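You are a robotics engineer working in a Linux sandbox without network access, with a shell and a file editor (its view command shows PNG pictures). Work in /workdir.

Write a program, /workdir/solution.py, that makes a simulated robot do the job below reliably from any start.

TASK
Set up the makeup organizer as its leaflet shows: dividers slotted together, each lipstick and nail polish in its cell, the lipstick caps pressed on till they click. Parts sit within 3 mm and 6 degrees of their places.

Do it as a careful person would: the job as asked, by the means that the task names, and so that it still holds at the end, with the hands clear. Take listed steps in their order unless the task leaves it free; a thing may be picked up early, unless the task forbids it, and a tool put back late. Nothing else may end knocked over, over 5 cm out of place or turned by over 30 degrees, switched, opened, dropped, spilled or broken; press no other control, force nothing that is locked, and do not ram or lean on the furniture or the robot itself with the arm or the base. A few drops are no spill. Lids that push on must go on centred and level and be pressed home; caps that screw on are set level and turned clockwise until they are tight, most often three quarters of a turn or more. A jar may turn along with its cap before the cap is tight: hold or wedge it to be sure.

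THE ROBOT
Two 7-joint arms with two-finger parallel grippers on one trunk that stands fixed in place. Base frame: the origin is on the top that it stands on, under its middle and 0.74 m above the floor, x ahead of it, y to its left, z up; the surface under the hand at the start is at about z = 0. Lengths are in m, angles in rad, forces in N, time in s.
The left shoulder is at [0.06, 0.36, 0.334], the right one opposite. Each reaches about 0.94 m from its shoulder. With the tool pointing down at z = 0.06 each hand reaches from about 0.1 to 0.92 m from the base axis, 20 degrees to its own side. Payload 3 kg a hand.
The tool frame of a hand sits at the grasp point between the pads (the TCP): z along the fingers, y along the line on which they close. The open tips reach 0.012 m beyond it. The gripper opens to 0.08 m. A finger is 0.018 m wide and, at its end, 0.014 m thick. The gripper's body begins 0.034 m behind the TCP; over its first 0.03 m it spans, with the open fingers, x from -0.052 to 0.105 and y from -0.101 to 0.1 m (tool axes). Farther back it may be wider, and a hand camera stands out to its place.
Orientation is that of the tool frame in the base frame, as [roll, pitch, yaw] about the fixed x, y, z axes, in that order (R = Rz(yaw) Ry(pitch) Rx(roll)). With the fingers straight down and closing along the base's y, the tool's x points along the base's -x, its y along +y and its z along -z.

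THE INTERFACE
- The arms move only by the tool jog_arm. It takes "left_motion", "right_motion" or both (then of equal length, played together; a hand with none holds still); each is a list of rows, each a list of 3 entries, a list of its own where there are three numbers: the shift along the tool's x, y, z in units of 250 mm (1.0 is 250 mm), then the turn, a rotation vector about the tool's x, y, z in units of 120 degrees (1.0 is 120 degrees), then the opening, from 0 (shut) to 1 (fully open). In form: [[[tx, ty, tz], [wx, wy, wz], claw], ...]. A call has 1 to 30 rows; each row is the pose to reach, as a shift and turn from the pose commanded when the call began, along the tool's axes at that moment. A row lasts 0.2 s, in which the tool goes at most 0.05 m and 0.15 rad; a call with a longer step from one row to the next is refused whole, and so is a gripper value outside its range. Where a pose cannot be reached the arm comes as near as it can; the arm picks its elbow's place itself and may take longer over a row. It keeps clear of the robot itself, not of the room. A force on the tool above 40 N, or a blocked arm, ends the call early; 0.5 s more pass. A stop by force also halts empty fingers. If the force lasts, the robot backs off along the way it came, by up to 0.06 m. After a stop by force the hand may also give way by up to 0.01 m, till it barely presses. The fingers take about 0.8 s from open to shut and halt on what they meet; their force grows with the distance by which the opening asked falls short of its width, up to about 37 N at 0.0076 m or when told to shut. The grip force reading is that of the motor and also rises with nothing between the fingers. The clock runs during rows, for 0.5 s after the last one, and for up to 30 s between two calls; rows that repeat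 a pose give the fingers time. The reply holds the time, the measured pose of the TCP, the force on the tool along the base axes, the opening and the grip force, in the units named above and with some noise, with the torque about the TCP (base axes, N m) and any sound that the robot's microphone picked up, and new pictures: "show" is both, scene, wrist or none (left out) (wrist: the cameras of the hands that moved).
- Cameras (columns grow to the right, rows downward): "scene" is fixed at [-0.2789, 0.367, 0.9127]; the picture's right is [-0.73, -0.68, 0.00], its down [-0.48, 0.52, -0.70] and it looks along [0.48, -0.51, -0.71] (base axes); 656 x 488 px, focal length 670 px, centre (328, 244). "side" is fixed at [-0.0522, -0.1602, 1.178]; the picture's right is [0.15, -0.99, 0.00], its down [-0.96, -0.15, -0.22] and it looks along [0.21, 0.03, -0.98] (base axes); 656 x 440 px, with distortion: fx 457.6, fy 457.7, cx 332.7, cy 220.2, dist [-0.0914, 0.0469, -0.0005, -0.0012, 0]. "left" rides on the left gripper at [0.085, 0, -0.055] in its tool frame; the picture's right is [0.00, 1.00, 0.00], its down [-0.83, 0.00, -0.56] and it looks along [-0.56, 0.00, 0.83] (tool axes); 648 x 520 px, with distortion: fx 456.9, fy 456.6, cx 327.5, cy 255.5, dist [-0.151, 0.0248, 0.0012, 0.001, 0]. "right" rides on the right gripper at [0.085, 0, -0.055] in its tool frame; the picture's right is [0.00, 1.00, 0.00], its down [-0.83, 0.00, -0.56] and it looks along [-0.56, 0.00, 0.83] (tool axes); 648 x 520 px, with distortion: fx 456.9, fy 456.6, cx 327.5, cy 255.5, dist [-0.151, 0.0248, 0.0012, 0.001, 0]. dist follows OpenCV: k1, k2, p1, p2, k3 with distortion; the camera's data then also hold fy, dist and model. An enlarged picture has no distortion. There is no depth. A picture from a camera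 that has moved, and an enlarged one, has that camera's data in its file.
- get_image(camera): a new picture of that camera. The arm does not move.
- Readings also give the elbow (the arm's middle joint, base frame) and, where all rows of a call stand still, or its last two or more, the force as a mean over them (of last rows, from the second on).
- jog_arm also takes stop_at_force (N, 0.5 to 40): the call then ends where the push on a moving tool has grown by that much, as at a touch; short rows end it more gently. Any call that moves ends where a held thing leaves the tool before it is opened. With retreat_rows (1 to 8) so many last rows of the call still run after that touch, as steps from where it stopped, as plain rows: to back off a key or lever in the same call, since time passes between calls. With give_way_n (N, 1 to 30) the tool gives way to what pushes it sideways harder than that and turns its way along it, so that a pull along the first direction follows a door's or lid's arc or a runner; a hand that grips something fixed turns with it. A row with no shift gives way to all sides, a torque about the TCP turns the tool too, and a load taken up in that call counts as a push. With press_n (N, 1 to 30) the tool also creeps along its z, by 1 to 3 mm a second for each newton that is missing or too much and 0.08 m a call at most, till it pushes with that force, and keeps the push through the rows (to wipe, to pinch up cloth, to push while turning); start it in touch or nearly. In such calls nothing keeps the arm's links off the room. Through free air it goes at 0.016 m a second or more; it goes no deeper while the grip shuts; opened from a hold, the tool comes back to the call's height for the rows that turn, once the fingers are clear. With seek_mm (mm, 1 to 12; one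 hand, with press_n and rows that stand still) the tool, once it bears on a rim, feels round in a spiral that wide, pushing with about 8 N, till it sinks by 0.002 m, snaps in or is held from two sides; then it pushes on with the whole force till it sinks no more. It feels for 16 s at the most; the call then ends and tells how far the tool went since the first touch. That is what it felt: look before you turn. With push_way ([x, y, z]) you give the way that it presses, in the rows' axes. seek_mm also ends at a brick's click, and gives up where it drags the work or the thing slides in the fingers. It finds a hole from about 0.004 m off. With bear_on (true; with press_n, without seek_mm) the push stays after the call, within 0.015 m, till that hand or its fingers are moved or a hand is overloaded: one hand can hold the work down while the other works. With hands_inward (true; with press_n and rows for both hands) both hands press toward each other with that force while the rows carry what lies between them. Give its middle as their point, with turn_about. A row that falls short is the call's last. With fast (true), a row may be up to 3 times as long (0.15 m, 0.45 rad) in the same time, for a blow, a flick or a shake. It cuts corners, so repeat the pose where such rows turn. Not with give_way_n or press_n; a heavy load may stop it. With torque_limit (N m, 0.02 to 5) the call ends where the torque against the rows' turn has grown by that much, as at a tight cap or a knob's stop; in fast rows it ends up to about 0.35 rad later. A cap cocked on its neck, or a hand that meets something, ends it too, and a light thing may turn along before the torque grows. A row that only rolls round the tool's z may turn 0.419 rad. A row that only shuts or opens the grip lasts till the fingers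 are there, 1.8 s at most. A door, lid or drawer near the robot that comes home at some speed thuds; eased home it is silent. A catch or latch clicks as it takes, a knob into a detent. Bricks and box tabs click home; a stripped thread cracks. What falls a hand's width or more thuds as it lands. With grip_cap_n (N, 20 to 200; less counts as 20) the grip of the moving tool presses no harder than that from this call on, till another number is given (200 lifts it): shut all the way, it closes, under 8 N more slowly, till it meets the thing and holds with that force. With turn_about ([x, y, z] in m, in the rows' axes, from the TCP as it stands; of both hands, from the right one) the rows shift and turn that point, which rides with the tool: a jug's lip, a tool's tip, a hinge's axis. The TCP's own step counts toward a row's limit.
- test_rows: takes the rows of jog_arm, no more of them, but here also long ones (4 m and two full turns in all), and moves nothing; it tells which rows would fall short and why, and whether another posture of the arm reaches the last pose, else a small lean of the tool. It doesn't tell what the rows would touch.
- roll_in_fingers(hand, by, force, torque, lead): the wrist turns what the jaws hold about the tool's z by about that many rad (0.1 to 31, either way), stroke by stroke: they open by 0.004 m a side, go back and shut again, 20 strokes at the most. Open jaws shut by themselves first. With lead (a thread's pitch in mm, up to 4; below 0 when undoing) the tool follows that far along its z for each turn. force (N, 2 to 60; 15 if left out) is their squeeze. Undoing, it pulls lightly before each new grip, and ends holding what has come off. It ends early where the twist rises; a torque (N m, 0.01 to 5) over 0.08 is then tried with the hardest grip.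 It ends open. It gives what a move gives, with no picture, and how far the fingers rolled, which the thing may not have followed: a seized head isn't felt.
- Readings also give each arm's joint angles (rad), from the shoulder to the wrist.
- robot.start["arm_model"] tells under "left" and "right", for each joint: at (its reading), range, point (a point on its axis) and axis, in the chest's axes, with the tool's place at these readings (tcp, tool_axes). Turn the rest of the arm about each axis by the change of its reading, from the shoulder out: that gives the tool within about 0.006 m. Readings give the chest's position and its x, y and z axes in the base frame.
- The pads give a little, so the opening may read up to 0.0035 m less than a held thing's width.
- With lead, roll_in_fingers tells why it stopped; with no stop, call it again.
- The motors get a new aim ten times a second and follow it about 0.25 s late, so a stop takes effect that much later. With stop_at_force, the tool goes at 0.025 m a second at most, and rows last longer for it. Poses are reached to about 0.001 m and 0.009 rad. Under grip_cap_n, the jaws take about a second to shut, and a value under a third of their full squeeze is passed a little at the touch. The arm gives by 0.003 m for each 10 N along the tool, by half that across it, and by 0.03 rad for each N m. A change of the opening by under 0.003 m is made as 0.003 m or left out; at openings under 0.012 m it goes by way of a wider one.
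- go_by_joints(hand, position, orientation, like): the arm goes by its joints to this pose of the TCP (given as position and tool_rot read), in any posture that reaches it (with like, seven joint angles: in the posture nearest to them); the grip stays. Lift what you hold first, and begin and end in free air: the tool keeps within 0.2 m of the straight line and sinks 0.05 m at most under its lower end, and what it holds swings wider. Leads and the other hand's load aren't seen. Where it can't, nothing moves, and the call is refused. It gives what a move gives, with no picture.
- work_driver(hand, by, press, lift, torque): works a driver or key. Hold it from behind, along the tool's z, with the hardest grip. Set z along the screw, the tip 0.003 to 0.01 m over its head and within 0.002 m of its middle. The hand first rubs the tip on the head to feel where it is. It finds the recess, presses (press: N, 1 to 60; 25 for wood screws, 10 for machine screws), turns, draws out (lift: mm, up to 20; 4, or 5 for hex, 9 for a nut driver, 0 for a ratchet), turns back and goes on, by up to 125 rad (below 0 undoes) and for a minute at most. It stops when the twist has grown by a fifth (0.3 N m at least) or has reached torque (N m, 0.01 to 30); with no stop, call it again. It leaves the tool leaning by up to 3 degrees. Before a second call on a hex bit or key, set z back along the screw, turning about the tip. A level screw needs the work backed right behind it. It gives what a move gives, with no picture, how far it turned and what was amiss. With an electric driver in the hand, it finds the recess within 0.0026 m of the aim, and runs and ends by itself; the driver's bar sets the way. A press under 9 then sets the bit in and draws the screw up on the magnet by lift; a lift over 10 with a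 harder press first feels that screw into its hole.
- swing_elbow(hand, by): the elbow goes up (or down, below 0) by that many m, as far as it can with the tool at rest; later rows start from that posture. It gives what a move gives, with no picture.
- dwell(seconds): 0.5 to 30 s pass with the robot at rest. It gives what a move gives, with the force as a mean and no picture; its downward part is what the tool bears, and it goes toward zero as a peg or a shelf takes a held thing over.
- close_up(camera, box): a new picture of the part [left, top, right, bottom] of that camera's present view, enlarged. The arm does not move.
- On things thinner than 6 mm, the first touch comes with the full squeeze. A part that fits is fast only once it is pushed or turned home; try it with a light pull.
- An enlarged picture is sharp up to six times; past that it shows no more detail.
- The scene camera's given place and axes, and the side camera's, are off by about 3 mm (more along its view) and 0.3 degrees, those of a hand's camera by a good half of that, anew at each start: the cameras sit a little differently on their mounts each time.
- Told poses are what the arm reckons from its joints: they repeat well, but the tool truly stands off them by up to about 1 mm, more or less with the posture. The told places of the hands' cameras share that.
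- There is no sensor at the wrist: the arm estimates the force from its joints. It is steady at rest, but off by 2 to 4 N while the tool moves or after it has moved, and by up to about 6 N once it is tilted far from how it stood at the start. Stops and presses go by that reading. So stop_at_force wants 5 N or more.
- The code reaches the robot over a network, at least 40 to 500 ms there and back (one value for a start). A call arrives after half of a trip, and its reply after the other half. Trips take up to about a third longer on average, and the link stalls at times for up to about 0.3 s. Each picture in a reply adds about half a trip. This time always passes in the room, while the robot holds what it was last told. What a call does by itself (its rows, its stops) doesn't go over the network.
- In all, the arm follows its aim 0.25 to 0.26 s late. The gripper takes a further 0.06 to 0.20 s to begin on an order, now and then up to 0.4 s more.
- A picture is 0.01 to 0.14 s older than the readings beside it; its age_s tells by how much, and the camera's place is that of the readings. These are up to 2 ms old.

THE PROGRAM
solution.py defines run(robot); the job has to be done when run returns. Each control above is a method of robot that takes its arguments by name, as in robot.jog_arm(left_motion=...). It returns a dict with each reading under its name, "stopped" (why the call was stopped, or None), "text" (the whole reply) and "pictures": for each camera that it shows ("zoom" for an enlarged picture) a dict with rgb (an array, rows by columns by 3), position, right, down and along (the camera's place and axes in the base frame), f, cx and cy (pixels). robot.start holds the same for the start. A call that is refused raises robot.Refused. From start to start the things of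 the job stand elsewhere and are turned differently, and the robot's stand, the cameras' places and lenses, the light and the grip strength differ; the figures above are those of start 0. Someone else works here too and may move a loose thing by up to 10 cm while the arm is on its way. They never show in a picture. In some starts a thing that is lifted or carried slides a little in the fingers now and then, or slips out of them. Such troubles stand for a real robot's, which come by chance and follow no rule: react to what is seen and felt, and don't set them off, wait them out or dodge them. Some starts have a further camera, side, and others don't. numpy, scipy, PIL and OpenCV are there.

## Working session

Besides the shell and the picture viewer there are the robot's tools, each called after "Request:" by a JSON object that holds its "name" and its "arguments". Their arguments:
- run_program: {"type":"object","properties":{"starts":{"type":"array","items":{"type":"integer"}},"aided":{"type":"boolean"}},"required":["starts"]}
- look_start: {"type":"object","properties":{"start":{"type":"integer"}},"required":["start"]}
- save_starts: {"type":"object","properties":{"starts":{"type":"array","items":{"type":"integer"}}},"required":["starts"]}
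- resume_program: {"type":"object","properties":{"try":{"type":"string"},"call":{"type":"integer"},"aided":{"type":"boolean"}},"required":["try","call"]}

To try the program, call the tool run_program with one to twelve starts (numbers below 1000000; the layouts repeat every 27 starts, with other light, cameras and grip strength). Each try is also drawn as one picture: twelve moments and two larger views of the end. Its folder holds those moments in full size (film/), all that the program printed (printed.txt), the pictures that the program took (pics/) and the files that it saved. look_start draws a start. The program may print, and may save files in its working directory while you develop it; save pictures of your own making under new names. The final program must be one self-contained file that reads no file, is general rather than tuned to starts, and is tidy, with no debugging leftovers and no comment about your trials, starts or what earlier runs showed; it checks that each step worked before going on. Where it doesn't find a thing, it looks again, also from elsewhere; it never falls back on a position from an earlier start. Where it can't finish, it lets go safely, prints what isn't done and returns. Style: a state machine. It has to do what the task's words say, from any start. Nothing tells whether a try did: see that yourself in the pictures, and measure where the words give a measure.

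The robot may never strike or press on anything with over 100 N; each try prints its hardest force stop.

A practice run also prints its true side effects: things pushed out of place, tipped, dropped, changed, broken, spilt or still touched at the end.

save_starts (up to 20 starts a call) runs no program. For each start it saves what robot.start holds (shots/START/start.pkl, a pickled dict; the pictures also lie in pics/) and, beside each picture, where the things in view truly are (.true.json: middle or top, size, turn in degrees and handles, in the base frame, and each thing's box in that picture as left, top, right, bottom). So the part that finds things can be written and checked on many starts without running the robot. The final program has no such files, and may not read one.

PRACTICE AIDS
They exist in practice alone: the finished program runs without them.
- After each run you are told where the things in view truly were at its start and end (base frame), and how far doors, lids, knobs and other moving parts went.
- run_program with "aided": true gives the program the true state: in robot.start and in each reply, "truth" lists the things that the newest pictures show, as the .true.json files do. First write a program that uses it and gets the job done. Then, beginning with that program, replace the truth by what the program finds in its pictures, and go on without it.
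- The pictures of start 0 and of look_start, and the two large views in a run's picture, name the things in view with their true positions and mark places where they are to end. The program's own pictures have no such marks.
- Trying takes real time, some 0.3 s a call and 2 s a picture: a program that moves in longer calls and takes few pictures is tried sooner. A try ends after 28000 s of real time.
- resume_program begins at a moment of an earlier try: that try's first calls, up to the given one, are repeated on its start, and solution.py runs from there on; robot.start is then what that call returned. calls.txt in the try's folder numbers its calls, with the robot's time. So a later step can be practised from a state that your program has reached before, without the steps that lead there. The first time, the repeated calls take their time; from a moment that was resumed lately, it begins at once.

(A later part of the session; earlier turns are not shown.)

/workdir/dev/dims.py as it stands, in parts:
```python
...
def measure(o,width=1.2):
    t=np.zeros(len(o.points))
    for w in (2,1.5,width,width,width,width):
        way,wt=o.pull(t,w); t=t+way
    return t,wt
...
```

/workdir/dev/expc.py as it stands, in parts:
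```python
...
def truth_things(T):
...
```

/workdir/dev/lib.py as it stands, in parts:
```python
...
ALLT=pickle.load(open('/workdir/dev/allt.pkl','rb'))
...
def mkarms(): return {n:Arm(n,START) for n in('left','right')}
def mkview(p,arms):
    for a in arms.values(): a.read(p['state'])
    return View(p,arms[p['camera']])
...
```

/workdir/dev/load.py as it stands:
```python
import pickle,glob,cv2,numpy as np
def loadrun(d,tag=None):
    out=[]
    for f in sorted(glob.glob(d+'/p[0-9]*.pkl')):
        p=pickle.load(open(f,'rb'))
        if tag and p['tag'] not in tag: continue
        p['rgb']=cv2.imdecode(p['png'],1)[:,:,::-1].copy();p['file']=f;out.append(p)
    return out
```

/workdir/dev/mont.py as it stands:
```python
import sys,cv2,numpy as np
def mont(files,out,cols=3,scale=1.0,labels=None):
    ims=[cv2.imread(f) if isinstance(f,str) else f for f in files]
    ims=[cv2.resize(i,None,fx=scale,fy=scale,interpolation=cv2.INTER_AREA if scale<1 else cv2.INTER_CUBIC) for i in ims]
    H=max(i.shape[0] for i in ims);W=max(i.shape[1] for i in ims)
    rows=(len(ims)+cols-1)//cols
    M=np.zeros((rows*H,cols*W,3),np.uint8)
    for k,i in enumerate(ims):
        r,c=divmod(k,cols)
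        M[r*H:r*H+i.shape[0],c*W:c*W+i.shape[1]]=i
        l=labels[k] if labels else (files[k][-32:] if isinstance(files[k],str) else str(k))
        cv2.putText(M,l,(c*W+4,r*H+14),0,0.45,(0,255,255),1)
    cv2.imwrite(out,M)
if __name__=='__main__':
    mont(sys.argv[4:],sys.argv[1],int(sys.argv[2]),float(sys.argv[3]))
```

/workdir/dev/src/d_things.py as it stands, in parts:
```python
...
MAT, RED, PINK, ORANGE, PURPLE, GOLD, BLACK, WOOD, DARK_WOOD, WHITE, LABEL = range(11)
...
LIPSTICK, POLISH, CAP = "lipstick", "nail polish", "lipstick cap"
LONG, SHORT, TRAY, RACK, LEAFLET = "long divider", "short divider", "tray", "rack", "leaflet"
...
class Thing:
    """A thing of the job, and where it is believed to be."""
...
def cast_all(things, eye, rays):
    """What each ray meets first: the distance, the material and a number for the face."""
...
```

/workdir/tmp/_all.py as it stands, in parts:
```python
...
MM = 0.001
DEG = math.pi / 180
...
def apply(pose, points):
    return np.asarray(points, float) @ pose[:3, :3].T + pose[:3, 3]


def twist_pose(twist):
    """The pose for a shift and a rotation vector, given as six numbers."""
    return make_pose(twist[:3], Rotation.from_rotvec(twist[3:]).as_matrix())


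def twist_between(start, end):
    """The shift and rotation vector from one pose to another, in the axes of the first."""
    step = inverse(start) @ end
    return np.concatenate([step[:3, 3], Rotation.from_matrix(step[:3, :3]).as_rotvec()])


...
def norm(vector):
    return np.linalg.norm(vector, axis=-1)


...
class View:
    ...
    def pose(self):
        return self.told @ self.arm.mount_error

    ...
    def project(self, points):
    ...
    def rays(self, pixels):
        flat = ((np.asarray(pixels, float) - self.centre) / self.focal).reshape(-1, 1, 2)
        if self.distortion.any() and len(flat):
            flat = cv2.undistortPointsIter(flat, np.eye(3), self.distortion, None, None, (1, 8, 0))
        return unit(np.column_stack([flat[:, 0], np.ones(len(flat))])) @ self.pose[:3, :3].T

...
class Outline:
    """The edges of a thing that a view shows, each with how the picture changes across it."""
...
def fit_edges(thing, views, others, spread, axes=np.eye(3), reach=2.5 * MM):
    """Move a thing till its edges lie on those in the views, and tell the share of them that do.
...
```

Request:
{"name": "run_program", "arguments": {"starts": [1], "aided": true}}

```text
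start 1: the program ran to its end; ended at 466 s after 255 calls; force stops 4, the hardest at 68 N; side effects: none; picture: runs/007_start1/film.png
truly, at the start (base frame, m): makeup organizer middle [0.232, -0.134, 0.017], turned -9.0 degrees; long divider middle [0.4, 0.158, 0.022], turned -127.0 degrees; short divider middle [0.368, 0.182, 0.022], turned -127.0 degrees; short divider middle [0.336, 0.206, 0.022], turned -127.0 degrees; short divider middle [0.303, 0.23, 0.022], turned -127.0 degrees; red lipstick middle [0.552, -0.437, 0.033], turned -24.0 degrees; red nail polish middle [0.388, -0.28, 0.036], turned -120.0 degrees; pink lipstick middle [0.177, 0.076, 0.033], turned -46.0 degrees; pink nail polish middle [0.257, -0.015, 0.036], turned -42.0 degrees; orange lipstick middle [0.303, -0.236, 0.033], turned -138.0 degrees; orange nail polish middle [0.438, -0.074, 0.036], turned -99.0 degrees; purple lipstick middle [0.404, -0.015, 0.033], turned -27.0 degrees; purple nail polish middle [0.42, -0.444, 0.036], turned 166.0 degrees; lipstick cap middle [0.21, -0.33, 0.012], turned 80.0 degrees; lipstick cap middle [0.302, -0.418, 0.012], turned 13.0 degrees; lipstick cap middle [0.072, -0.117, 0.012], turned 18.0 degrees
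truly, at the end (base frame, m): makeup organizer middle [0.232, -0.134, 0.017], turned -9.0 degrees; long divider middle [0.4, 0.158, 0.022], turned -127.0 degrees; short divider middle [0.368, 0.182, 0.022], turned -127.0 degrees; short divider middle [0.336, 0.206, 0.022], turned -127.0 degrees; short divider middle [0.303, 0.23, 0.022], turned -127.0 degrees; red lipstick middle [0.552, -0.437, 0.033], turned -24.0 degrees; red nail polish middle [0.388, -0.28, 0.036], turned -120.0 degrees; pink lipstick middle [0.177, 0.076, 0.033], turned -46.0 degrees; pink nail polish middle [0.257, -0.015, 0.036], turned -42.0 degrees; orange lipstick middle [0.303, -0.236, 0.033], turned -138.0 degrees; orange nail polish middle [0.438, -0.074, 0.036], turned -99.0 degrees; purple lipstick middle [0.404, -0.015, 0.033], turned -27.0 degrees; purple nail polish middle [0.42, -0.444, 0.036], turned 166.0 degrees; lipstick cap middle [0.21, -0.33, 0.012], turned 80.0 degrees; lipstick cap middle [0.302, -0.418, 0.012], turned 13.0 degrees; lipstick cap middle [0.072, -0.117, 0.012], turned 18.0 degrees
 so far: 4, the hardest at 68 N
  #222 404.9 jog r p[0.4191, -0.6597, 0.159] F[1.0, -1.7, 1.0] T[0.27, 0.35, -0.14] gap 0.0000 gf 34 stops so far: 4, the hardest at 68 N
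  #223 406.3 go_ r p[0.4199, -0.6603, 0.1735] F[0.7, 0.0, -0.2] T[0.03, 0.22, -0.16] gap 0.0000 gf 34 stops so far: 4, the hardest at 68 N
  #224 408.6 jog r p[0.4201, -0.6598, 0.0539] F[0.6, 1.0, 3.0] T[-0.07, 0.33, -0.13] gap 0.0000 gf 34 stops so far: 4, the hardest at 68 N
  #225 410.2 dwe r p[0.42, -0.6599, 0.054] F[0.5, 1.0, 2.8] T[-0.08, 0.32, -0.12] gap 0.0000 gf 34 stops so far: 4, the hardest at 68 N
pitch -35 yaw 0 stop z 16.0 ['16.0:-2.1', '16.0:3.1', '16.0:6.2'] [0.12, -0.06, -0.08]
  #232 423.2 jog r p[0.4198, -0.6595, 0.0543] F[0.5, 0.3, 1.2] T[0.11, 0.17, -0.28] gap 0.0000 gf 34 stops so far: 4, the hardest at 68 N
  #233 424.9 jog r p[0.4199, -0.6599, 0.1734] F[0.4, -0.2, 0.2] T[0.12, 0.22, -0.44] gap 0.0000 gf 34 stops so far: 4, the hardest at 68 N
  #234 426.6 go_ r p[0.42, -0.6603, 0.1941] F[2.3, -0.7, 1.2] T[0.24, 0.32, -0.32] gap 0.0000 gf 34 stops so far: 4, the hardest at 68 N
  #235 429.0 jog r p[0.4201, -0.6604, 0.0733] F[-0.4, 0.3, 1.3] T[0.04, 0.28, -0.03] gap 0.0000 gf 34 stops so far: 4, the hardest at 68 N
  #236 430.5 dwe r p[0.4201, -0.6604, 0.0734] F[-0.5, 0.4, 1.3] T[0.03, 0.28, -0.04] gap 0.0000 gf 34 stops so far: 4, the hardest at 68 N
pitch -45 yaw 0 stop z 32.7 ['32.8:1.2', '32.6:2.7', '31.3:5.3'] [0.15, 0.87, -0.28]
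  #243 443.8 jog r p[0.4204, -0.6591, 0.0747] F[-0.6, -0.4, -0.1] T[0.22, -0.09, -0.18] gap 0.0000 gf 34 stops so far: 4, the hardest at 68 N
  #244 445.6 jog r p[0.4181, -0.6593, 0.1938] F[-0.4, 1.2, 0.4] T[-0.03, 0.05, -0.25] gap 0.0000 gf 34 stops so far: 4, the hardest at 68 N
  #245 447.2 go_ r p[0.4198, -0.6603, 0.2233] F[0.0, 0.0, -0.8] T[0.26, 0.1, -0.3] gap 0.0000 gf 34 stops so far: 4, the hardest at 68 N
  #246 449.5 jog r p[0.4202, -0.66, 0.1036] F[1.9, -0.4, 0.6] T[0.24, 0.28, -0.14] gap 0.0000 gf 34 stops so far: 4, the hardest at 68 N
  #247 451.1 dwe r p[0.4202, -0.66, 0.1037] F[1.9, -0.4, 0.6] T[0.25, 0.28, -0.14] gap 0.0000 gf 33 stops so far: 4, the hardest at 68 N
pitch -60 yaw 0 stop z 60.6 ['60.7:7.5', '59.9:3.4', '59.4:5.7'] [0.32, 0.68, -0.3]
  #254 464.4 jog r p[0.42, -0.6599, 0.1048] F[1.3, 0.9, -1.2] T[0.09, 0.07, -0.4] gap 0.0000 gf 34 stops so far: 4, the hardest at 68 N
  #255 466.1 jog r p[0.4194, -0.6604, 0.2241] F[-0.3, 1.0, 1.7] T[0.32, 0.26, -0.31] gap 0.0000 gf 34 stops so far: 4, the hardest at 68 N
```

```bash
cd /workdir/runs/007_start1; grep -v "stops so far" printed.txt | cut -c1-250; grep -n -B1 -m6 "stops so far: [0-9]" printed.txt | cut -c1-420|head -8; grep "STOP\|stopped\|hardest" printed.txt | grep -v "gf [0-9]* stops so far" | cut -c1-420 | head
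```

```text
left floor stop z 22.3 ['22.4:0.4', '22.3:2.9', '22.2:8.4'] [0.02, 0.13, -0.12]
left rim stop z 45.3 ['45.2:0.1', '45.2:5.7', '45.1:8.3'] [-0.22, 0.28, -0.03]
skip mat
left mat stop z 12.3 ['12.3:0.2', '12.3:2.7', '12.3:7.5'] [0.02, 0.16, -0.04]
right floor stop z 21.8 ['21.6:0.1', '21.4:4.1', '21.4:11.6'] [-0.17, 0.08, 0.0]
right rim stop z 44.9 ['44.8:-0.9', '44.8:0.3', '44.4:2.0'] [-0.05, 0.18, 0.03]
skip mat
right mat stop z 44.9 ['45.1:-0.1', '44.8:8.6', '44.8:11.8'] [0.26, -0.02, -0.01]
pitch 0 yaw 0 stop z 12.4 ['12.4:0.3', '12.3:5.3', '12.3:7.9'] [-0.12, 0.06, 0.07]
pitch 30 yaw 0 stop z 14.8 ['14.8:-0.5', '14.8:5.8', '14.7:8.5'] [-0.14, -0.05, 0.12]
pitch 45 yaw 0 stop z 14.5 ['14.5:0.3', '14.5:7.0', '14.5:9.9'] [-0.42, -0.24, 0.2]
pitch 55 yaw 0 stop z 15.9 ['16.0:1.0', '15.8:1.8', '15.3:9.2'] [-0.48, -0.8, 0.28]
pitch 65 yaw 0 stop z 27.5 ['27.6:0.6', '27.4:4.1', '26.8:10.9'] [-0.42, -0.91, 0.2]
pitch 80 yaw 0 stop z 42.6 ['42.7:-1.5', '42.5:1.4', '42.1:7.7'] [-0.53, -0.66, 0.18]
pitch -25 yaw 0 stop z 15.3 ['15.3:0.8', '15.3:6.2', '15.3:8.7'] [-0.04, 0.19, -0.06]
pitch -35 yaw 0 stop z 16.0 ['16.0:-2.1', '16.0:3.1', '16.0:6.2'] [0.12, -0.06, -0.08]
pitch -45 yaw 0 stop z 32.7 ['32.8:1.2', '32.6:2.7', '31.3:5.3'] [0.15, 0.87, -0.28]
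pitch -60 yaw 0 stop z 60.6 ['60.7:7.5', '59.9:3.4', '59.4:5.7'] [0.32, 0.68, -0.3]
6-right rim stop z 44.9 ['44.8:-0.9', '44.8:0.3', '44.4:2.0'] [-0.05, 0.18, 0.03]
7:  #124 230.0 jog r p[0.2187, -0.0909, 0.0561] F[-1.0, -1.4, 2.0] T[0.07, -0.07, -0.04] gap 0.0000 gf 0 stops so far: 3, the hardest at 58 N
8:  #125 231.3 jog r p[0.2179, -0.0908, 0.1008] F[0.2, 0.1, 1.9] T[-0.09, -0.01, -0.19] gap 0.0000 gf 0 stops so far: 3, the hardest at 58 N
9-skip mat
10:  #126 233.1 jog r p[0.2201, -0.1593, 0.1006] F[0.7, 0.8, 2.7] T[-0.32, 0.11, 0.05] gap 0.0000 gf 0 right hand out of reach, approached as far as the arm can: row 3 (row 3: joint 4 at its end (1 is at the shoulder); short by 0.019 m and 0.0 rad) | stops so far: 3, the hardest at 58 N
11:  #127 234.2 jog r p[0.2213, -0.1648, 0.0908] F[1.1, 1.3, 1.4] T[-0.22, 0.03, -0.07] gap 0.0000 gf 0 right hand out of reach, approached as far as the arm can: row 1 (row 1: joint 4 at its end (1 is at the shoulder); short by 0.012 m and 0.0 rad) | stops so far: 3, the hardest at 58 N
12:  #128 235.8 dwe r p[0.2213, -0.1646, 0.0908] F[0.7, 1.3, 1.8] T[-0.22, -0.01, -0.06] gap 0.0000 gf 0 stops so far: 3, the hardest at 58 N
13-right mat stop z 44.9 ['45.1:-0.1', '44.8:8.6', '44.8:11.8'] [0.26, -0.02, -0.01]
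  #126 233.1 jog r p[0.2201, -0.1593, 0.1006] F[0.7, 0.8, 2.7] T[-0.32, 0.11, 0.05] gap 0.0000 gf 0 right hand out of reach, approached as far as the arm can: row 3 (row 3: joint 4 at its end (1 is at the shoulder); short by 0.019 m and 0.0 rad) | stops so far: 3, the hardest at 58 N
  #127 234.2 jog r p[0.2213, -0.1648, 0.0908] F[1.1, 1.3, 1.4] T[-0.22, 0.03, -0.07] gap 0.0000 gf 0 right hand out of reach, approached as far as the arm can: row 1 (row 1: joint 4 at its end (1 is at the shoulder); short by 0.012 m and 0.0 rad) | stops so far: 3, the hardest at 58 N
  #136 251.2 jog r p[0.2199, -0.1926, 0.0545] F[1.6, -1.1, -0.4] T[-0.1, 0.23, 0.04] gap 0.0000 gf 0 right hand out of reach, approached as far as the arm can: row 1 (row 1: joint 4 at its end (1 is at the shoulder); short by 0.019 m and 0.0 rad) | stops so far: 4, the hardest at 68 N
```

```bash
cd /workdir/runs/007_start1; sed -n 88,125p calls.txt | cut -c1-200; ls; ls film
```

```text
88 165.8 s jog_arm
89 167.3 s dwell
90 168.7 s jog_arm
91 170.2 s dwell
92 171.6 s jog_arm
93 173.3 s jog_arm
94 175.6 s jog_arm
95 177.2 s go_by_joints
96 179.6 s go_by_joints
97 181.9 s go_by_joints
98 184.3 s go_by_joints
99 185.6 s go_by_joints
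100 188.4 s go_by_joints
101 190.3 s go_by_joints
102 193.1 s go_by_joints
103 195.6 s jog_arm
104 196.8 s jog_arm
105 198.7 s jog_arm
106 200.4 s dwell
107 202.6 s jog_arm
108 204.2 s dwell
109 205.5 s jog_arm
110 207.2 s dwell
111 208.6 s jog_arm
112 210.1 s dwell
113 211.3 s jog_arm
114 213.0 s jog_arm
115 214.3 s jog_arm
116 216.3 s jog_arm
117 217.8 s dwell
118 219.8 s jog_arm
119 221.3 s dwell
120 222.8 s jog_arm
121 224.1 s dwell
122 226.6 s jog_arm
123 228.1 s dwell
124 230.0 s jog_arm
125 231.3 s jog_arm
calls.txt
film
film.png
p0008.pkl
p0012.pkl
p0014.pkl
p0017.pkl
p0020.pkl
p0022.pkl
p0025.pkl
p0028.pkl
p0036.pkl
p0038.pkl
p0040.pkl
p0043.pkl
p0047.pkl
p0052.pkl
p0056.pkl
p0058.pkl
pics
printed.txt
solution.py
00_0s.png
01_23s.png
02_50s.png
03_72s.png
04_96s.png
05_126s.png
06_157s.png
07_196s.png
08_247s.png
09_307s.png
10_381s.png
11_466s.png
```

```bash
cd /workdir/dev; python3 - <<'E'
import cv2,glob,numpy as np
from mont import mont
ims=[]
for st in (0,3,5,9,12,20):
    im=cv2.imread('../shots/%d/pics/000_scene.png'%st) if glob.glob('../shots/%d/pics/000_scene.png'%st) else None
    if im is None: print(glob.glob('../shots/%d/pics/*'%st)); break
    ims.append(im)
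mont(ims,'../tmp/m.png',3,1)
E
```

```text
(no output)
```

View /workdir/tmp/m.png

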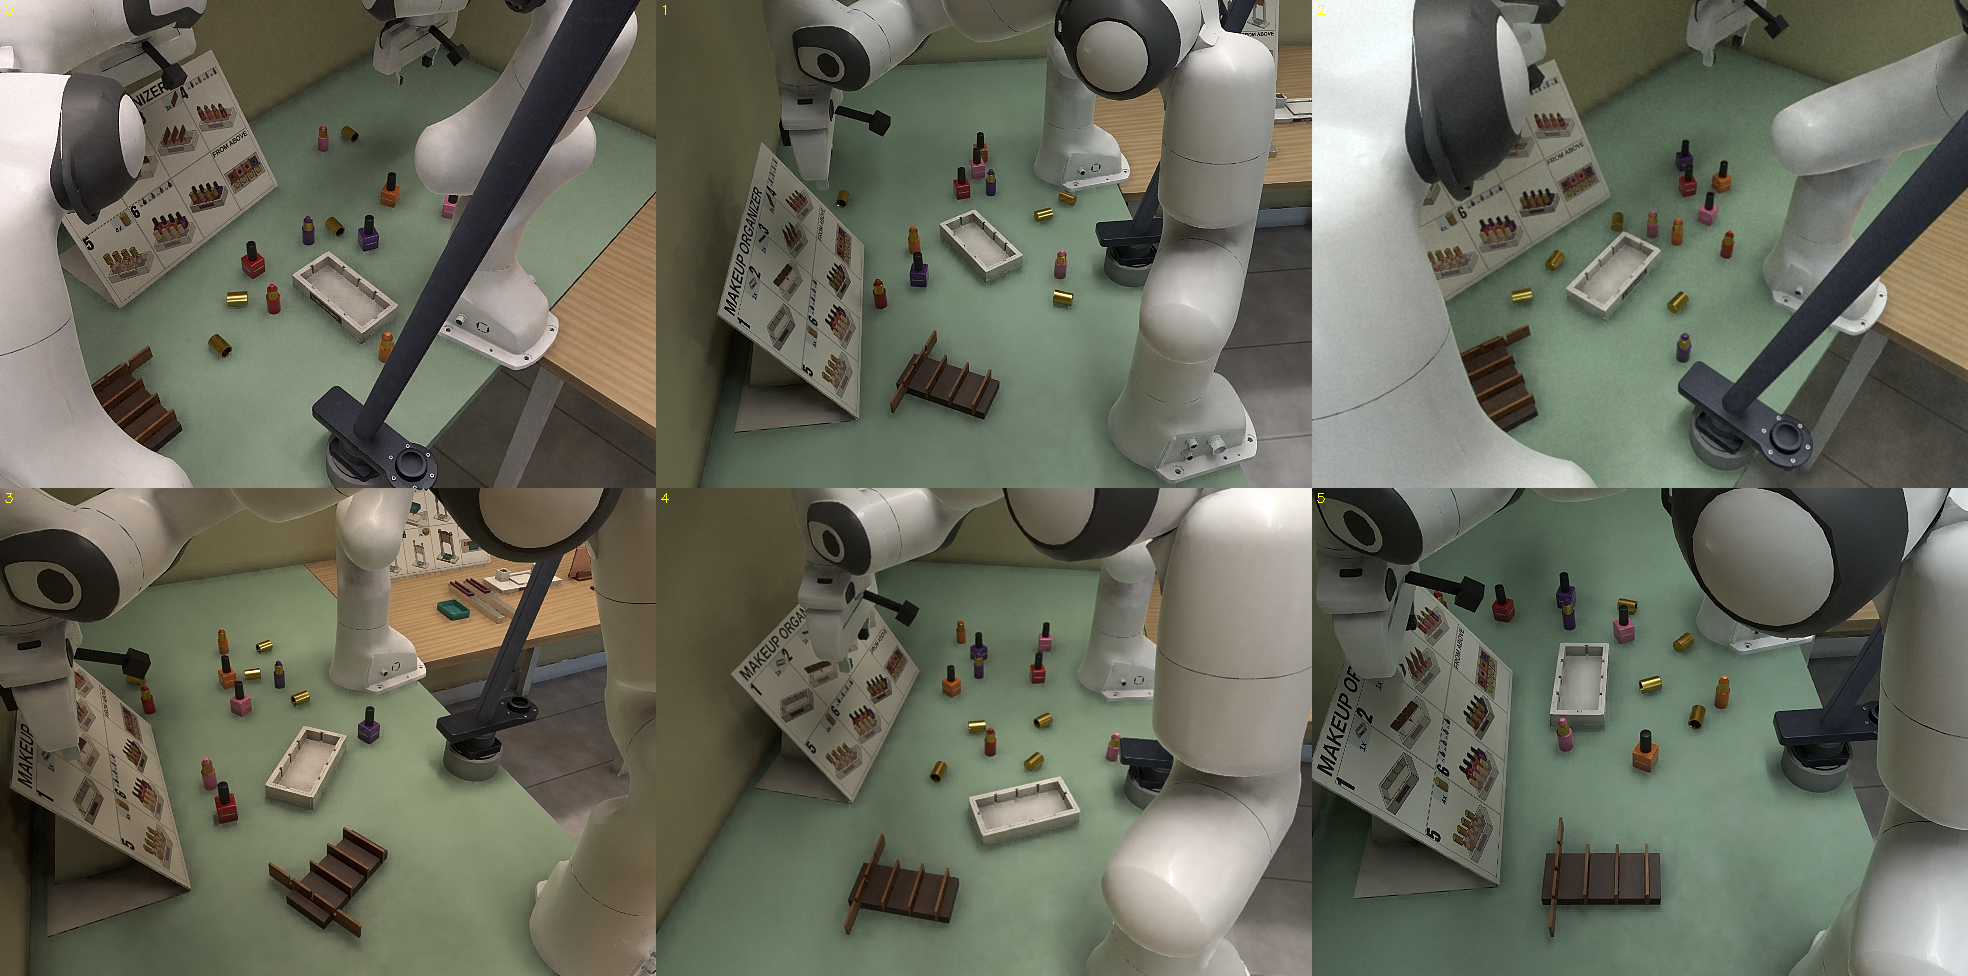

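View /workdir/runs/007_start1/film.png

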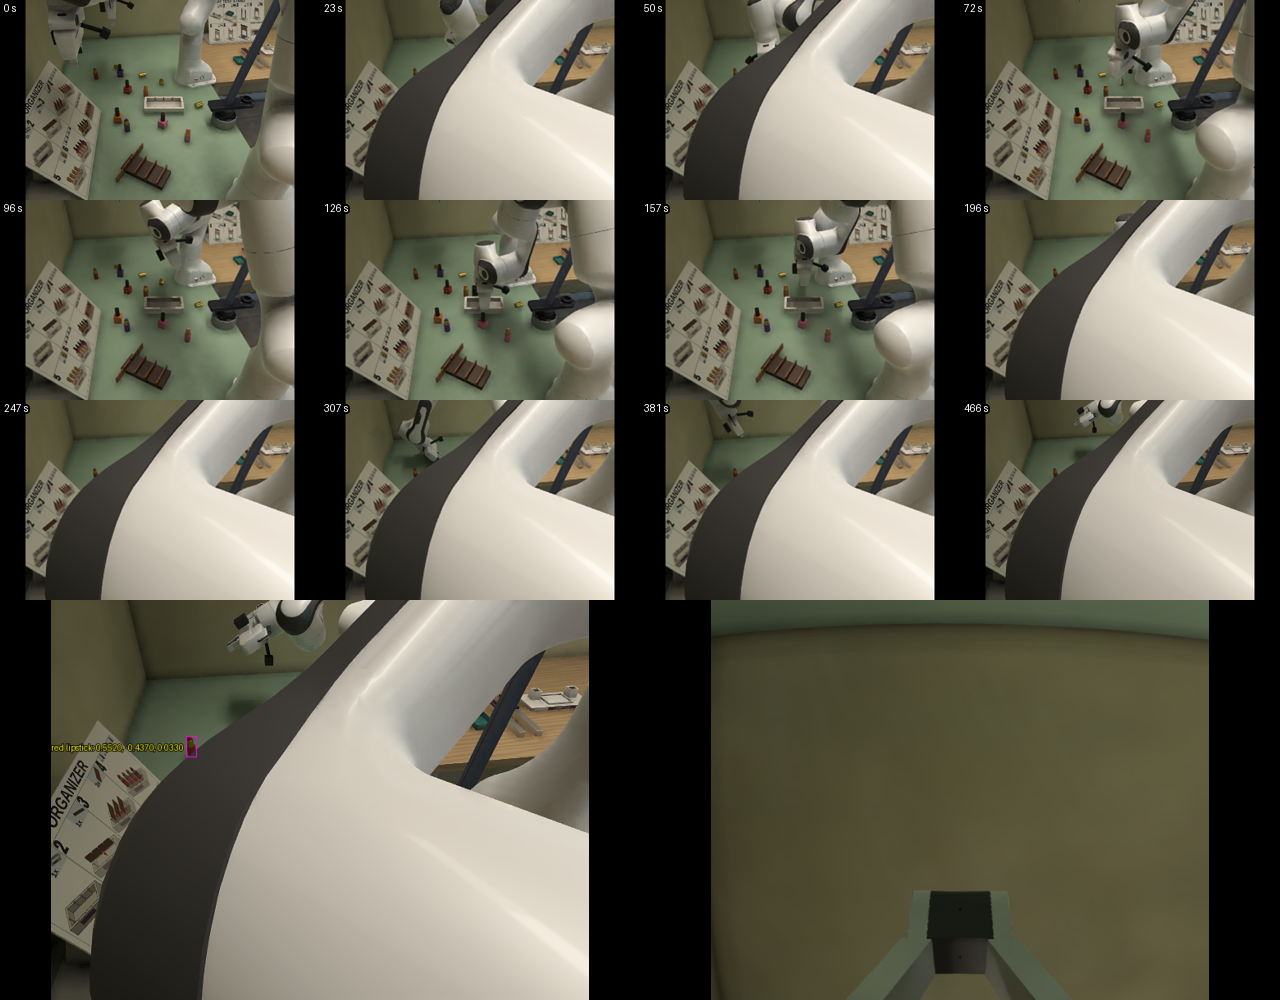

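```bash
cd /workdir/dev; cat > t10.py <<'E'
from dims import *
from scipy.optimize import least_squares
arms=mkarms(); ps=loadrun('../runs/007_start1',['cal']); things=truth_things(ALLT[1]); tray=things[0]; p0=tray.pose
vs=[mkview(p,arms) for p in ps]
S=[1e3,1e3,1e3,57.3,57.3,57.3]
obs=[]
for v in vs:
    tray.pose=p0; s=fit_edges(tray,[v],things[1:],[5*MM,5*MM,3*MM,.5*DEG,.5*DEG,2*DEG],reach=5*MM); s=fit_edges(tray,[v],things[1:],[5*MM,5*MM,3*MM,.5*DEG,.5*DEG,2*DEG],reach=1*MM)
    o=Outline(tray,v,things[1:],2); m,wt=measure(o); k=(wt>0.6)&(abs(m)<1.2)
    obs.append((v,o.points[k],o.pixels[k]+o.normals[k]*m[k,None],o.normals[k]))
    print(v.arm.name,'d %.2f'%norm(v.eye-tray.middle),'tilt %.0f'%(math.degrees(math.acos(-v.pose[2,2]))),'s %.2f'%s,twist_between(p0,tray.pose)*S,'rms %.2f'%m[k].std())
for free in (0,1):
  for name in ('right','left'):
    O=[o for o in obs if o[0].arm.name==name]
    def res(x):
        arms[name].mount_error=twist_pose(x[:6]); T=p0@twist_pose(x[6:12]); R=[x[:6]/np.repeat([2*MM,.3*DEG],3),x[6:12]/[3*MM,3*MM,3*MM,.3*DEG,.3*DEG,2*DEG],x[12:16]/(np.array([.05,3,3,.05]) if free else 1e-6)]
        for i,(v,P,px,n) in enumerate(O):
            f,c,dd=v.focal,v.centre,v.distortion; v.focal=f*(1+x[12]); v.centre=c+x[13:15]; v.distortion=dd+[x[15],0,0,0,0]
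            e=x[16+6*i:22+6*i]; R+=[((v.project(apply(T@twist_pose(e),P))-px)*n).sum(1)/0.7,e/np.repeat([.3*MM,.04*DEG],3)]; v.focal,v.centre,v.distortion=f,c,dd
        return np.concatenate(R)
    r=least_squares(res,np.zeros(16+6*len(O)),x_scale=1e-3,loss='soft_l1'); x=r.x
    print(name,'cost %.0f'%r.cost,'mount',x[:6]*S,'tray',x[6:12]*S,'intr',x[12:16].round(4),'view',x[16:].reshape(-1,6).std(0)*S)
E
time python3 t10.py
```

```text
right d 0.16 tilt 34 s 0.72 [-1.819  0.769 -1.133 -0.123  0.072 -0.199] rms 0.46
right d 0.35 tilt 0 s 0.70 [-0.692  2.395 -1.308  0.51  -0.187 -0.093] rms 0.29
right d 0.20 tilt 8 s 0.70 [-0.801  2.058 -1.253 -0.071  0.002 -0.201] rms 0.34
right d 0.20 tilt 49 s 0.72 [-1.708  2.733 -1.38   0.105  0.047 -0.273] rms 0.34
right d 0.30 tilt 11 s 0.77 [-1.234  2.386 -1.537  0.421  0.173 -0.101] rms 0.33
right d 0.16 tilt 0 s 0.69 [-0.461  1.666 -1.472  0.099 -0.018 -0.158] rms 0.38
right d 0.30 tilt 44 s 0.71 [-0.39   4.094 -1.45  -0.029 -0.028 -0.112] rms 0.39
right d 0.20 tilt 24 s 0.72 [ 0.604  2.02  -1.389  0.069  0.031 -0.191] rms 0.41
left d 0.16 tilt 34 s 0.70 [-0.261 -0.293 -1.463 -0.179  0.249  0.035] rms 0.42
left d 0.35 tilt 11 s 0.68 [-0.661  2.69  -2.464 -0.37  -0.22   0.302] rms 0.38
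left d 0.20 tilt 8 s 0.73 [-0.305 -0.231 -1.645 -0.253  0.25   0.206] rms 0.34
left d 0.20 tilt 49 s 0.77 [-1.264 -0.226 -2.029  0.206  0.143  0.058] rms 0.32
left d 0.30 tilt 11 s 0.80 [-1.259  0.886 -1.463 -0.321  0.315  0.301] rms 0.31
left d 0.16 tilt 0 s 0.72 [ 1.482 -1.025 -1.453 -0.419 -0.108  0.213] rms 0.38
left d 0.30 tilt 44 s 0.77 [-0.047  3.332 -2.795  0.293 -0.197  0.077] rms 0.29
left d 0.20 tilt 24 s 0.71 [-0.755  1.602 -1.652  0.527  0.074  0.115] rms 0.36
right cost 669 mount [ 0.812 -0.033  0.076 -0.043  0.007  0.044] tray [-1.059  2.525 -1.444  0.078  0.033 -0.207] intr [ 0. -0. -0.  0.] view [0.38  0.551 0.234 0.028 0.031 0.036]
left cost 596 mount [ 0.568 -0.181 -1.129 -0.337  0.276 -0.116] tray [ 0.807  1.138 -0.497  0.02  -0.071  0.33 ] intr [ 0. -0. -0.  0.] view [0.467 0.422 0.236 0.057 0.021 0.026]
right cost 661 mount [ 0.599 -0.098 -0.047  0.03  -0.146  0.015] tray [-1.108  2.516 -1.568  0.073  0.026 -0.174] intr [ 0.001 -1.751 -0.611  0.002] view [0.42  0.559 0.264 0.032 0.044 0.04 ]
left cost 592 mount [ 0.454 -0.271 -1.378 -0.254  0.21  -0.136] tray [ 0.77   1.118 -0.58   0.013 -0.062  0.351] intr [ 0.001 -0.755 -0.786  0.001] view [0.492 0.436 0.287 0.056 0.019 0.028]
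real	0m6.879s
user	0m10.765s
sys	0m0.212s
```

```bash
cd /workdir/dev; cat > t10.py <<'E'
from dims import *
from scipy.optimize import least_squares
S=[1e3,1e3,1e3,57.3,57.3,57.3]
for st,run,tag in ((1,'007','cal'),(1,'006','tray'),(8,'006','tray'),(17,'006','tray')):
  arms=mkarms(); ps=loadrun('../runs/%s_start%d'%(run,st),[tag]); things=truth_things(ALLT[st]); tray=things[0]; p0=tray.pose
  vs=[mkview(p,arms) for p in ps]; obs=[]
  for v in vs:
    tray.pose=p0; s=fit_edges(tray,[v],things[1:],[5*MM,5*MM,3*MM,.5*DEG,.5*DEG,2*DEG],reach=5*MM); s=fit_edges(tray,[v],things[1:],[5*MM,5*MM,3*MM,.5*DEG,.5*DEG,2*DEG],reach=1*MM)
    o=Outline(tray,v,things[1:],2); m,wt=measure(o); k=(wt>0.6)&(abs(m)<1.2)
    obs.append((v,o.points[k],o.pixels[k]+o.normals[k]*m[k,None],o.normals[k]))
  for name in ('right','left'):
   for top,zs in ((0,3),(1,3),(0,.1)):
    O=[o for o in obs if o[0].arm.name==name]
    if top: O=[(v,P[P[:,2]>0.0329],px[P[:,2]>0.0329],n[P[:,2]>0.0329]) for v,P,px,n in O]
    def res(x):
        arms[name].mount_error=twist_pose(x[:6]); T=p0@twist_pose(x[6:12]); R=[x[:6]/np.repeat([2*MM,.3*DEG],3),x[6:12]/[3*MM,3*MM,zs*MM,.3*DEG,.3*DEG,2*DEG]]
        for i,(v,P,px,n) in enumerate(O):
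            e=x[12+6*i:18+6*i]; R+=[((v.project(apply(T@twist_pose(e),P))-px)*n).sum(1)/0.7,e/np.repeat([.4*MM,.05*DEG],3)]
        return np.concatenate(R)
    r=least_squares(res,np.zeros(12+6*len(O)),x_scale=1e-3); x=r.x
    print(st,run,name,top,zs,'cost %.0f'%r.cost,'mount',(x[:6]*S).round(2),'tray',(x[6:12]*S).round(2),'view',(x[12:].reshape(-1,6).std(0)*S)[:3].round(2))
E
time python3 t10.py
```

```text
1 007 right 0 3 cost 807 mount [ 0.98  0.03 -0.13 -0.04 -0.    0.08] tray [-0.99  2.58 -1.25  0.07  0.03 -0.24] view [0.38 0.53 0.24]
1 007 right 1 3 cost 342 mount [ 0.82 -0.05 -0.18 -0.05  0.04 -0.05] tray [-1.07  2.59 -1.24  0.1   0.07 -0.11] view [0.39 0.52 0.28]
1 007 right 0 0.1 cost 810 mount [ 1.    0.5  -1.22 -0.04 -0.01  0.09] tray [-0.72  2.78 -0.05  0.07  0.03 -0.25] view [0.46 0.55 0.26]
1 007 left 0 3 cost 716 mount [ 0.56 -0.14 -1.09 -0.34  0.27 -0.11] tray [ 0.85  1.07 -0.51  0.02 -0.07  0.33] view [0.46 0.41 0.25]
1 007 left 1 3 cost 296 mount [ 0.76  0.04 -1.22 -0.3   0.22 -0.02] tray [ 0.84  1.16 -0.39  0.09 -0.07  0.23] view [0.43 0.42 0.25]
1 007 left 0 0.1 cost 717 mount [ 0.62  0.01 -1.53 -0.34  0.27 -0.11] tray [ 0.93  1.14 -0.03  0.02 -0.07  0.33] view [0.53 0.34 0.26]
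1 006 right 0 3 cost 532 mount [ 0.93  0.67 -0.13  0.09 -0.05  0.29] tray [-0.64  2.36 -1.39  0.2  -0.17 -0.45] view [0.36 0.23 0.17]
1 006 right 1 3 cost 153 mount [ 0.93  0.55 -0.11  0.06 -0.05  0.28] tray [-0.7   2.29 -1.39  0.11 -0.09 -0.45] view [0.35 0.18 0.15]
1 006 right 0 0.1 cost 533 mount [ 0.9   1.16 -1.41  0.09 -0.05  0.29] tray [-0.51  2.58 -0.01  0.2  -0.17 -0.45] view [0.43 0.19 0.17]
1 006 left 0 3 cost 411 mount [ 1.41  0.58 -1.75 -0.31  0.11  0.25] tray [ 0.81  0.91  0.48  0.02 -0.07 -0.08] view [0.22 0.15 0.09]
1 006 left 1 3 cost 194 mount [ 1.37  0.53 -1.77 -0.32  0.12  0.09] tray [ 0.73  0.96  0.48  0.09 -0.    0.08] view [0.18 0.12 0.16]
1 006 left 0 0.1 cost 411 mount [ 1.41  0.37 -1.34 -0.31  0.11  0.25] tray [ 0.8   0.86  0.01  0.02 -0.07 -0.08] view [0.22 0.21 0.09]
8 006 right 0 3 cost 415 mount [-0.92 -0.14 -0.99  0.14  0.13 -0.16] tray [ 2.09  0.9  -0.63  0.15  0.05 -0.24] view [0.14 0.09 0.28]
8 006 right 1 3 cost 173 mount [-0.76 -0.07 -1.03  0.16  0.09 -0.13] tray [ 2.11  0.87 -0.63  0.12  0.04 -0.28] view [0.13 0.09 0.24]
8 006 right 0 0.1 cost 415 mount [-0.93  0.14 -1.52  0.14  0.13 -0.16] tray [ 2.1   0.96 -0.01  0.15  0.05 -0.24] view [0.13 0.13 0.28]
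8 006 left 0 3 cost 438 mount [ 0.57 -0.16  1.97 -0.25  0.04  0.07] tray [ 0.92  0.59 -0.03  0.2  -0.08 -0.42] view [0.07 0.06 0.23]
8 006 left 1 3 cost 180 mount [ 0.53 -0.24  1.97 -0.27  0.05  0.12] tray [ 0.95  0.56  0.01  0.15 -0.1  -0.46] view [0.07 0.06 0.21]
8 006 left 0 0.1 cost 438 mount [ 0.57 -0.15  1.95 -0.25  0.04  0.07] tray [ 0.92  0.59 -0.    0.2  -0.08 -0.42] view [0.07 0.06 0.23]
17 006 right 0 3 cost 446 mount [-0.07 -0.84 -1.2  -0.03 -0.11  0.03] tray [-0.23  1.65 -0.4  -0.07 -0.04 -0.74] view [0.01 0.12 0.17]
17 006 right 1 3 cost 166 mount [-0.35 -0.64 -1.19  0.03 -0.04 -0.06] tray [-0.31  1.63 -0.46 -0.07  0.01 -0.63] view [0.08 0.14 0.17]
17 006 right 0 0.1 cost 446 mount [-0.08 -0.67 -1.55 -0.03 -0.11  0.02] tray [-0.21  1.69 -0.01 -0.07 -0.04 -0.74] view [0.02 0.14 0.16]
17 006 left 0 3 cost 527 mount [ 0.01 -1.98 -0.22 -0.14  0.03  0.06] tray [ 0.98  0.1   0.29 -0.16 -0.03 -0.47] view [0.11 0.1  0.23]
17 006 left 1 3 cost 233 mount [ 0.27 -2.06 -0.21 -0.16 -0.03  0.16] tray [ 0.95  0.14  0.28 -0.09 -0.01 -0.58] view [0.14 0.14 0.23]
17 006 left 0 0.1 cost 527 mount [ 0.01 -2.11  0.02 -0.14  0.03  0.06] tray [ 0.98  0.12  0.01 -0.16 -0.03 -0.47] view [0.12 0.1  0.22]
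real	0m11.652s
user	0m16.827s
sys	0m0.283s
```

```bash
cd /workdir/dev; cat > col.py <<'E'
from lib import *
CAL=pickle.load(open('cal2.pkl','rb'))
data={m:[] for m in range(12)}; refs=[]
for st in (1,8,17):
    arms=mkarms()
    for n in arms: arms[n].mount_error=CAL[st][0][n]
    things=[Thing(k,c,p) for k,c,p in CAL[st][1]]
    for t in things:
        if t.kind==TRAY: t.pose[2,3]+=0
    for p in loadrun('../runs/006_start%d'%st,['tray','thing','rack','survey']):
        if st==17 and p['n']>=80: continue
        v=mkview(p,arms); px=np.stack(np.meshgrid(np.arange(0,648,2),np.arange(0,520,2)),-1)
        r=v.rays(px.reshape(-1,2)); d,m,f=cast_all(things,v.eye,r); P=v.eye+r*d[:,None]
        m[(m==MAT)&((P[:,0]>0.44)|(P[:,0]<0.17)|(P[:,1]>0.3)|(P[:,1]<-0.7))]=20
        for t in things:
            if t.kind==CAP: m[(m==BLACK)&(norm(P-t.middle)<0.03)]=20
        m=m.reshape(px.shape[:2]).astype(np.uint8); ok=(cv2.erode(m,np.ones((3,3)))==cv2.dilate(m,np.ones((3,3))))&(v.usable[::2,::2]>0)
        L=np.log(cv2.GaussianBlur(v.rgb,(0,0),0.8)+6)[::2,::2]; F=np.dstack([L[...,0]-L[...,1],L[...,2]-L[...,1],L.mean(2)])
        g=(F[...,0]<-0.04)&(F[...,1]<-0.04)
        if g.sum()<500: continue
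        ref=np.median(F[g],0); refs.append((st,p['camera']=='left',*ref))
        for k in range(11):
            x=(F-ref)[ok&(m==k)]; data[k].append(x[np.random.permutation(len(x))[:600]])
refs=np.array(refs)
for st in (1,8,17):
    for l in (0,1): r=refs[(refs[:,0]==st)&(refs[:,1]==l),2:]; print(st,l,r.mean(0),r.std(0))
data={k:np.concatenate(v) for k,v in data.items() if v}; pickle.dump(data,open('col.pkl','wb'))
C=[(0,200,0),(0,0,255),(200,120,255),(0,140,255),(200,0,140),(0,220,220),(90,90,90),(30,70,130),(160,160,0),(255,255,255),(255,0,0)]
im=np.zeros((800,1800,3),np.uint8)
for k,x in data.items():
    x=x[np.random.permutation(len(x))[:2500]]
    for a,b,c in x:
        cv2.circle(im,(int(150+a*380),int(450-b*300)),1,C[k],-1); cv2.circle(im,(int(1050+a*380),int(250-c*250)),1,C[k],-1)
    print(k,len(data[k]),np.percentile(data[k],[5,50,95],axis=0).T.round(2).tolist())
cv2.imwrite('../tmp/m.png',im)
for st in range(27):
    s=pickle.load(open('../shots/%d/start.pkl'%st,'rb')); o=[]
    for c in('left','right'):
        L=np.log(cv2.GaussianBlur(s['pictures'][c]['rgb'].astype('f'),(0,0),0.8)+6); F=np.dstack([L[...,0]-L[...,1],L[...,2]-L[...,1],L.mean(2)]); g=(F[...,0]<-0.04)&(F[...,1]<-0.04); o.append(np.median(F[g],0).round(2).tolist())
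    print(o,end=' ')
E
python3 col.py
```

```text
1 0 [-0.073 -0.242  4.623] [0.005 0.006 0.083]
1 1 [-0.097 -0.221  4.57 ] [0.003 0.008 0.107]
8 0 [-0.1   -0.199  4.562] [0.006 0.007 0.124]
8 1 [-0.108 -0.174  4.763] [0.004 0.007 0.128]
17 0 [-0.16  -0.154  4.753] [0.003 0.008 0.072]
17 1 [-0.147 -0.157  4.758] [0.007 0.012 0.177]
0 54546 [[-0.01, 0.0, 0.02], [-0.02, 0.0, 0.03], [-0.48, 0.0, 0.23]]
1 24909 [[0.29, 0.86, 1.62], [-0.09, -0.01, 0.18], [-1.35, -0.88, -0.29]]
2 25122 [[0.31, 0.57, 0.76], [0.1, 0.26, 0.4], [-0.8, -0.41, 0.11]]
3 15124 [[0.34, 0.59, 0.8], [-0.83, -0.41, -0.14], [-1.06, -0.6, -0.11]]
4 25244 [[0.09, 0.32, 0.73], [0.15, 0.5, 0.98], [-1.24, -0.81, -0.34]]
5 39282 [[0.17, 0.33, 0.47], [-1.01, -0.75, -0.28], [-1.02, -0.62, 0.26]]
6 22329 [[-0.0, 0.13, 0.44], [-0.08, 0.03, 0.18], [-1.72, -1.3, -0.35]]
7 17681 [[0.28, 0.45, 0.59], [-0.52, -0.28, -0.09], [-1.79, -0.99, -0.26]]
8 21531 [[0.19, 0.29, 0.41], [-0.16, 0.0, 0.09], [-1.54, -0.8, -0.43]]
9 35971 [[0.07, 0.16, 0.18], [-0.01, 0.09, 0.11], [-0.47, 0.17, 0.56]]
10 1457 [[0.18, 0.27, 0.39], [0.05, 0.11, 0.2], [-1.03, -0.85, -0.37]]
[[-0.09000000357627869, -0.17000000178813934, 4.619999885559082], [-0.10000000149011612, -0.20000000298023224, 4.650000095367432]] [[-0.09000000357627869, -0.2199999988079071, 4.539999961853027], [-0.07999999821186066, -0.27000001072883606, 4.46999979019165]] [[-0.10999999940395355, -0.17000000178813934, 4.440000057220459], [-0.18000000715255737, -0.15000000596046448, 4.429999828338623]] [[-0.1599999964237213, -0.14000000059604645, 4.579999923706055], [-0.17000000178813934, -0.1899999976158142, 4.360000133514404]] [[-0.15000000596046448, -0.1599999964237213, 4.630000114440918], [-0.14000000059604645, -0.20999999344348907, 4.570000171661377]] [[-0.07000000029802322, -0.20999999344348907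, 4.559999942779541], [-0.12999999523162842, -0.20000000298023224, 4.769999980926514]] [[-0.12999999523162842, -0.11999999731779099, 4.690000057220459], [-0.15000000596046448, -0.14000000059604645, 4.590000152587891]] [[-0.14000000059604645, -0.1899999976158142, 4.639999866485596], [-0.18000000715255737, -0.12999999523162842, 4.789999961853027]] [[-0.10000000149011612, -0.18000000715255737, 4.659999847412109], [-0.10999999940395355, -0.2199999988079071, 4.429999828338623]] [[-0.07999999821186066, -0.1899999976158142, 4.510000228881836], [-0.12999999523162842, -0.20999999344348907, 4.400000095367432]] [[-0.09000000357627869, -0.20000000298023224, 4.78000020980835], [-0.11999999731779099, -0.20000000298023224, 4.699999809265137]] [[-0.14000000059604645, -0.1599999964237213, 4.639999866485596], [-0.1599999964237213, -0.1599999964237213, 4.570000171661377]] [[-0.03999999910593033, -0.23999999463558197, 4.570000171661377], [-0.11999999731779099, -0.1899999976158142, 4.440000057220459]] [[-0.09000000357627869, -0.2800000011920929, 4.670000076293945], [-0.10000000149011612, -0.2199999988079071, 4.739999771118164]] [[-0.10000000149011612, -0.20000000298023224, 4.590000152587891], [-0.10000000149011612, -0.20000000298023224, 4.5]] [[-0.07000000029802322, -0.23999999463558197, 4.690000057220459], [-0.18000000715255737, -0.20999999344348907, 4.5]] [[-0.05000000074505806, -0.23000000417232513, 4.710000038146973], [-0.10999999940395355, -0.2199999988079071, 4.53000020980835]] [[-0.05999999865889549, -0.14000000059604645, 4.53000020980835], [-0.17000000178813934, -0.18000000715255737, 4.610000133514404]] [[-0.09000000357627869, -0.25999999046325684, 4.480000019073486], [-0.11999999731779099, -0.23999999463558197, 4.369999885559082]] [[-0.14000000059604645, -0.15000000596046448, 4.400000095367432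], [-0.12999999523162842, -0.17000000178813934, 4.590000152587891]] [[-0.05999999865889549, -0.11999999731779099, 4.599999904632568], [-0.14000000059604645, -0.18000000715255737, 4.550000190734863]] [[-0.11999999731779099, -0.18000000715255737, 4.840000152587891], [-0.12999999523162842, -0.18000000715255737, 4.619999885559082]] [[-0.05999999865889549, -0.2199999988079071, 4.539999961853027], [-0.07000000029802322, -0.23000000417232513, 4.5]] [[-0.10000000149011612, -0.18000000715255737, 4.679999828338623], [-0.11999999731779099, -0.20999999344348907, 4.639999866485596]] [[-0.05000000074505806, -0.07000000029802322, 4.570000171661377], [-0.12999999523162842, -0.18000000715255737, 4.480000019073486]] [[-0.09000000357627869, -0.20999999344348907, 4.559999942779541], [-0.10000000149011612, -0.2199999988079071, 4.510000228881836]] [[-0.09000000357627869, -0.1899999976158142, 4.449999809265137], [-0.12999999523162842, -0.1899999976158142, 4.53000020980835]] 
```

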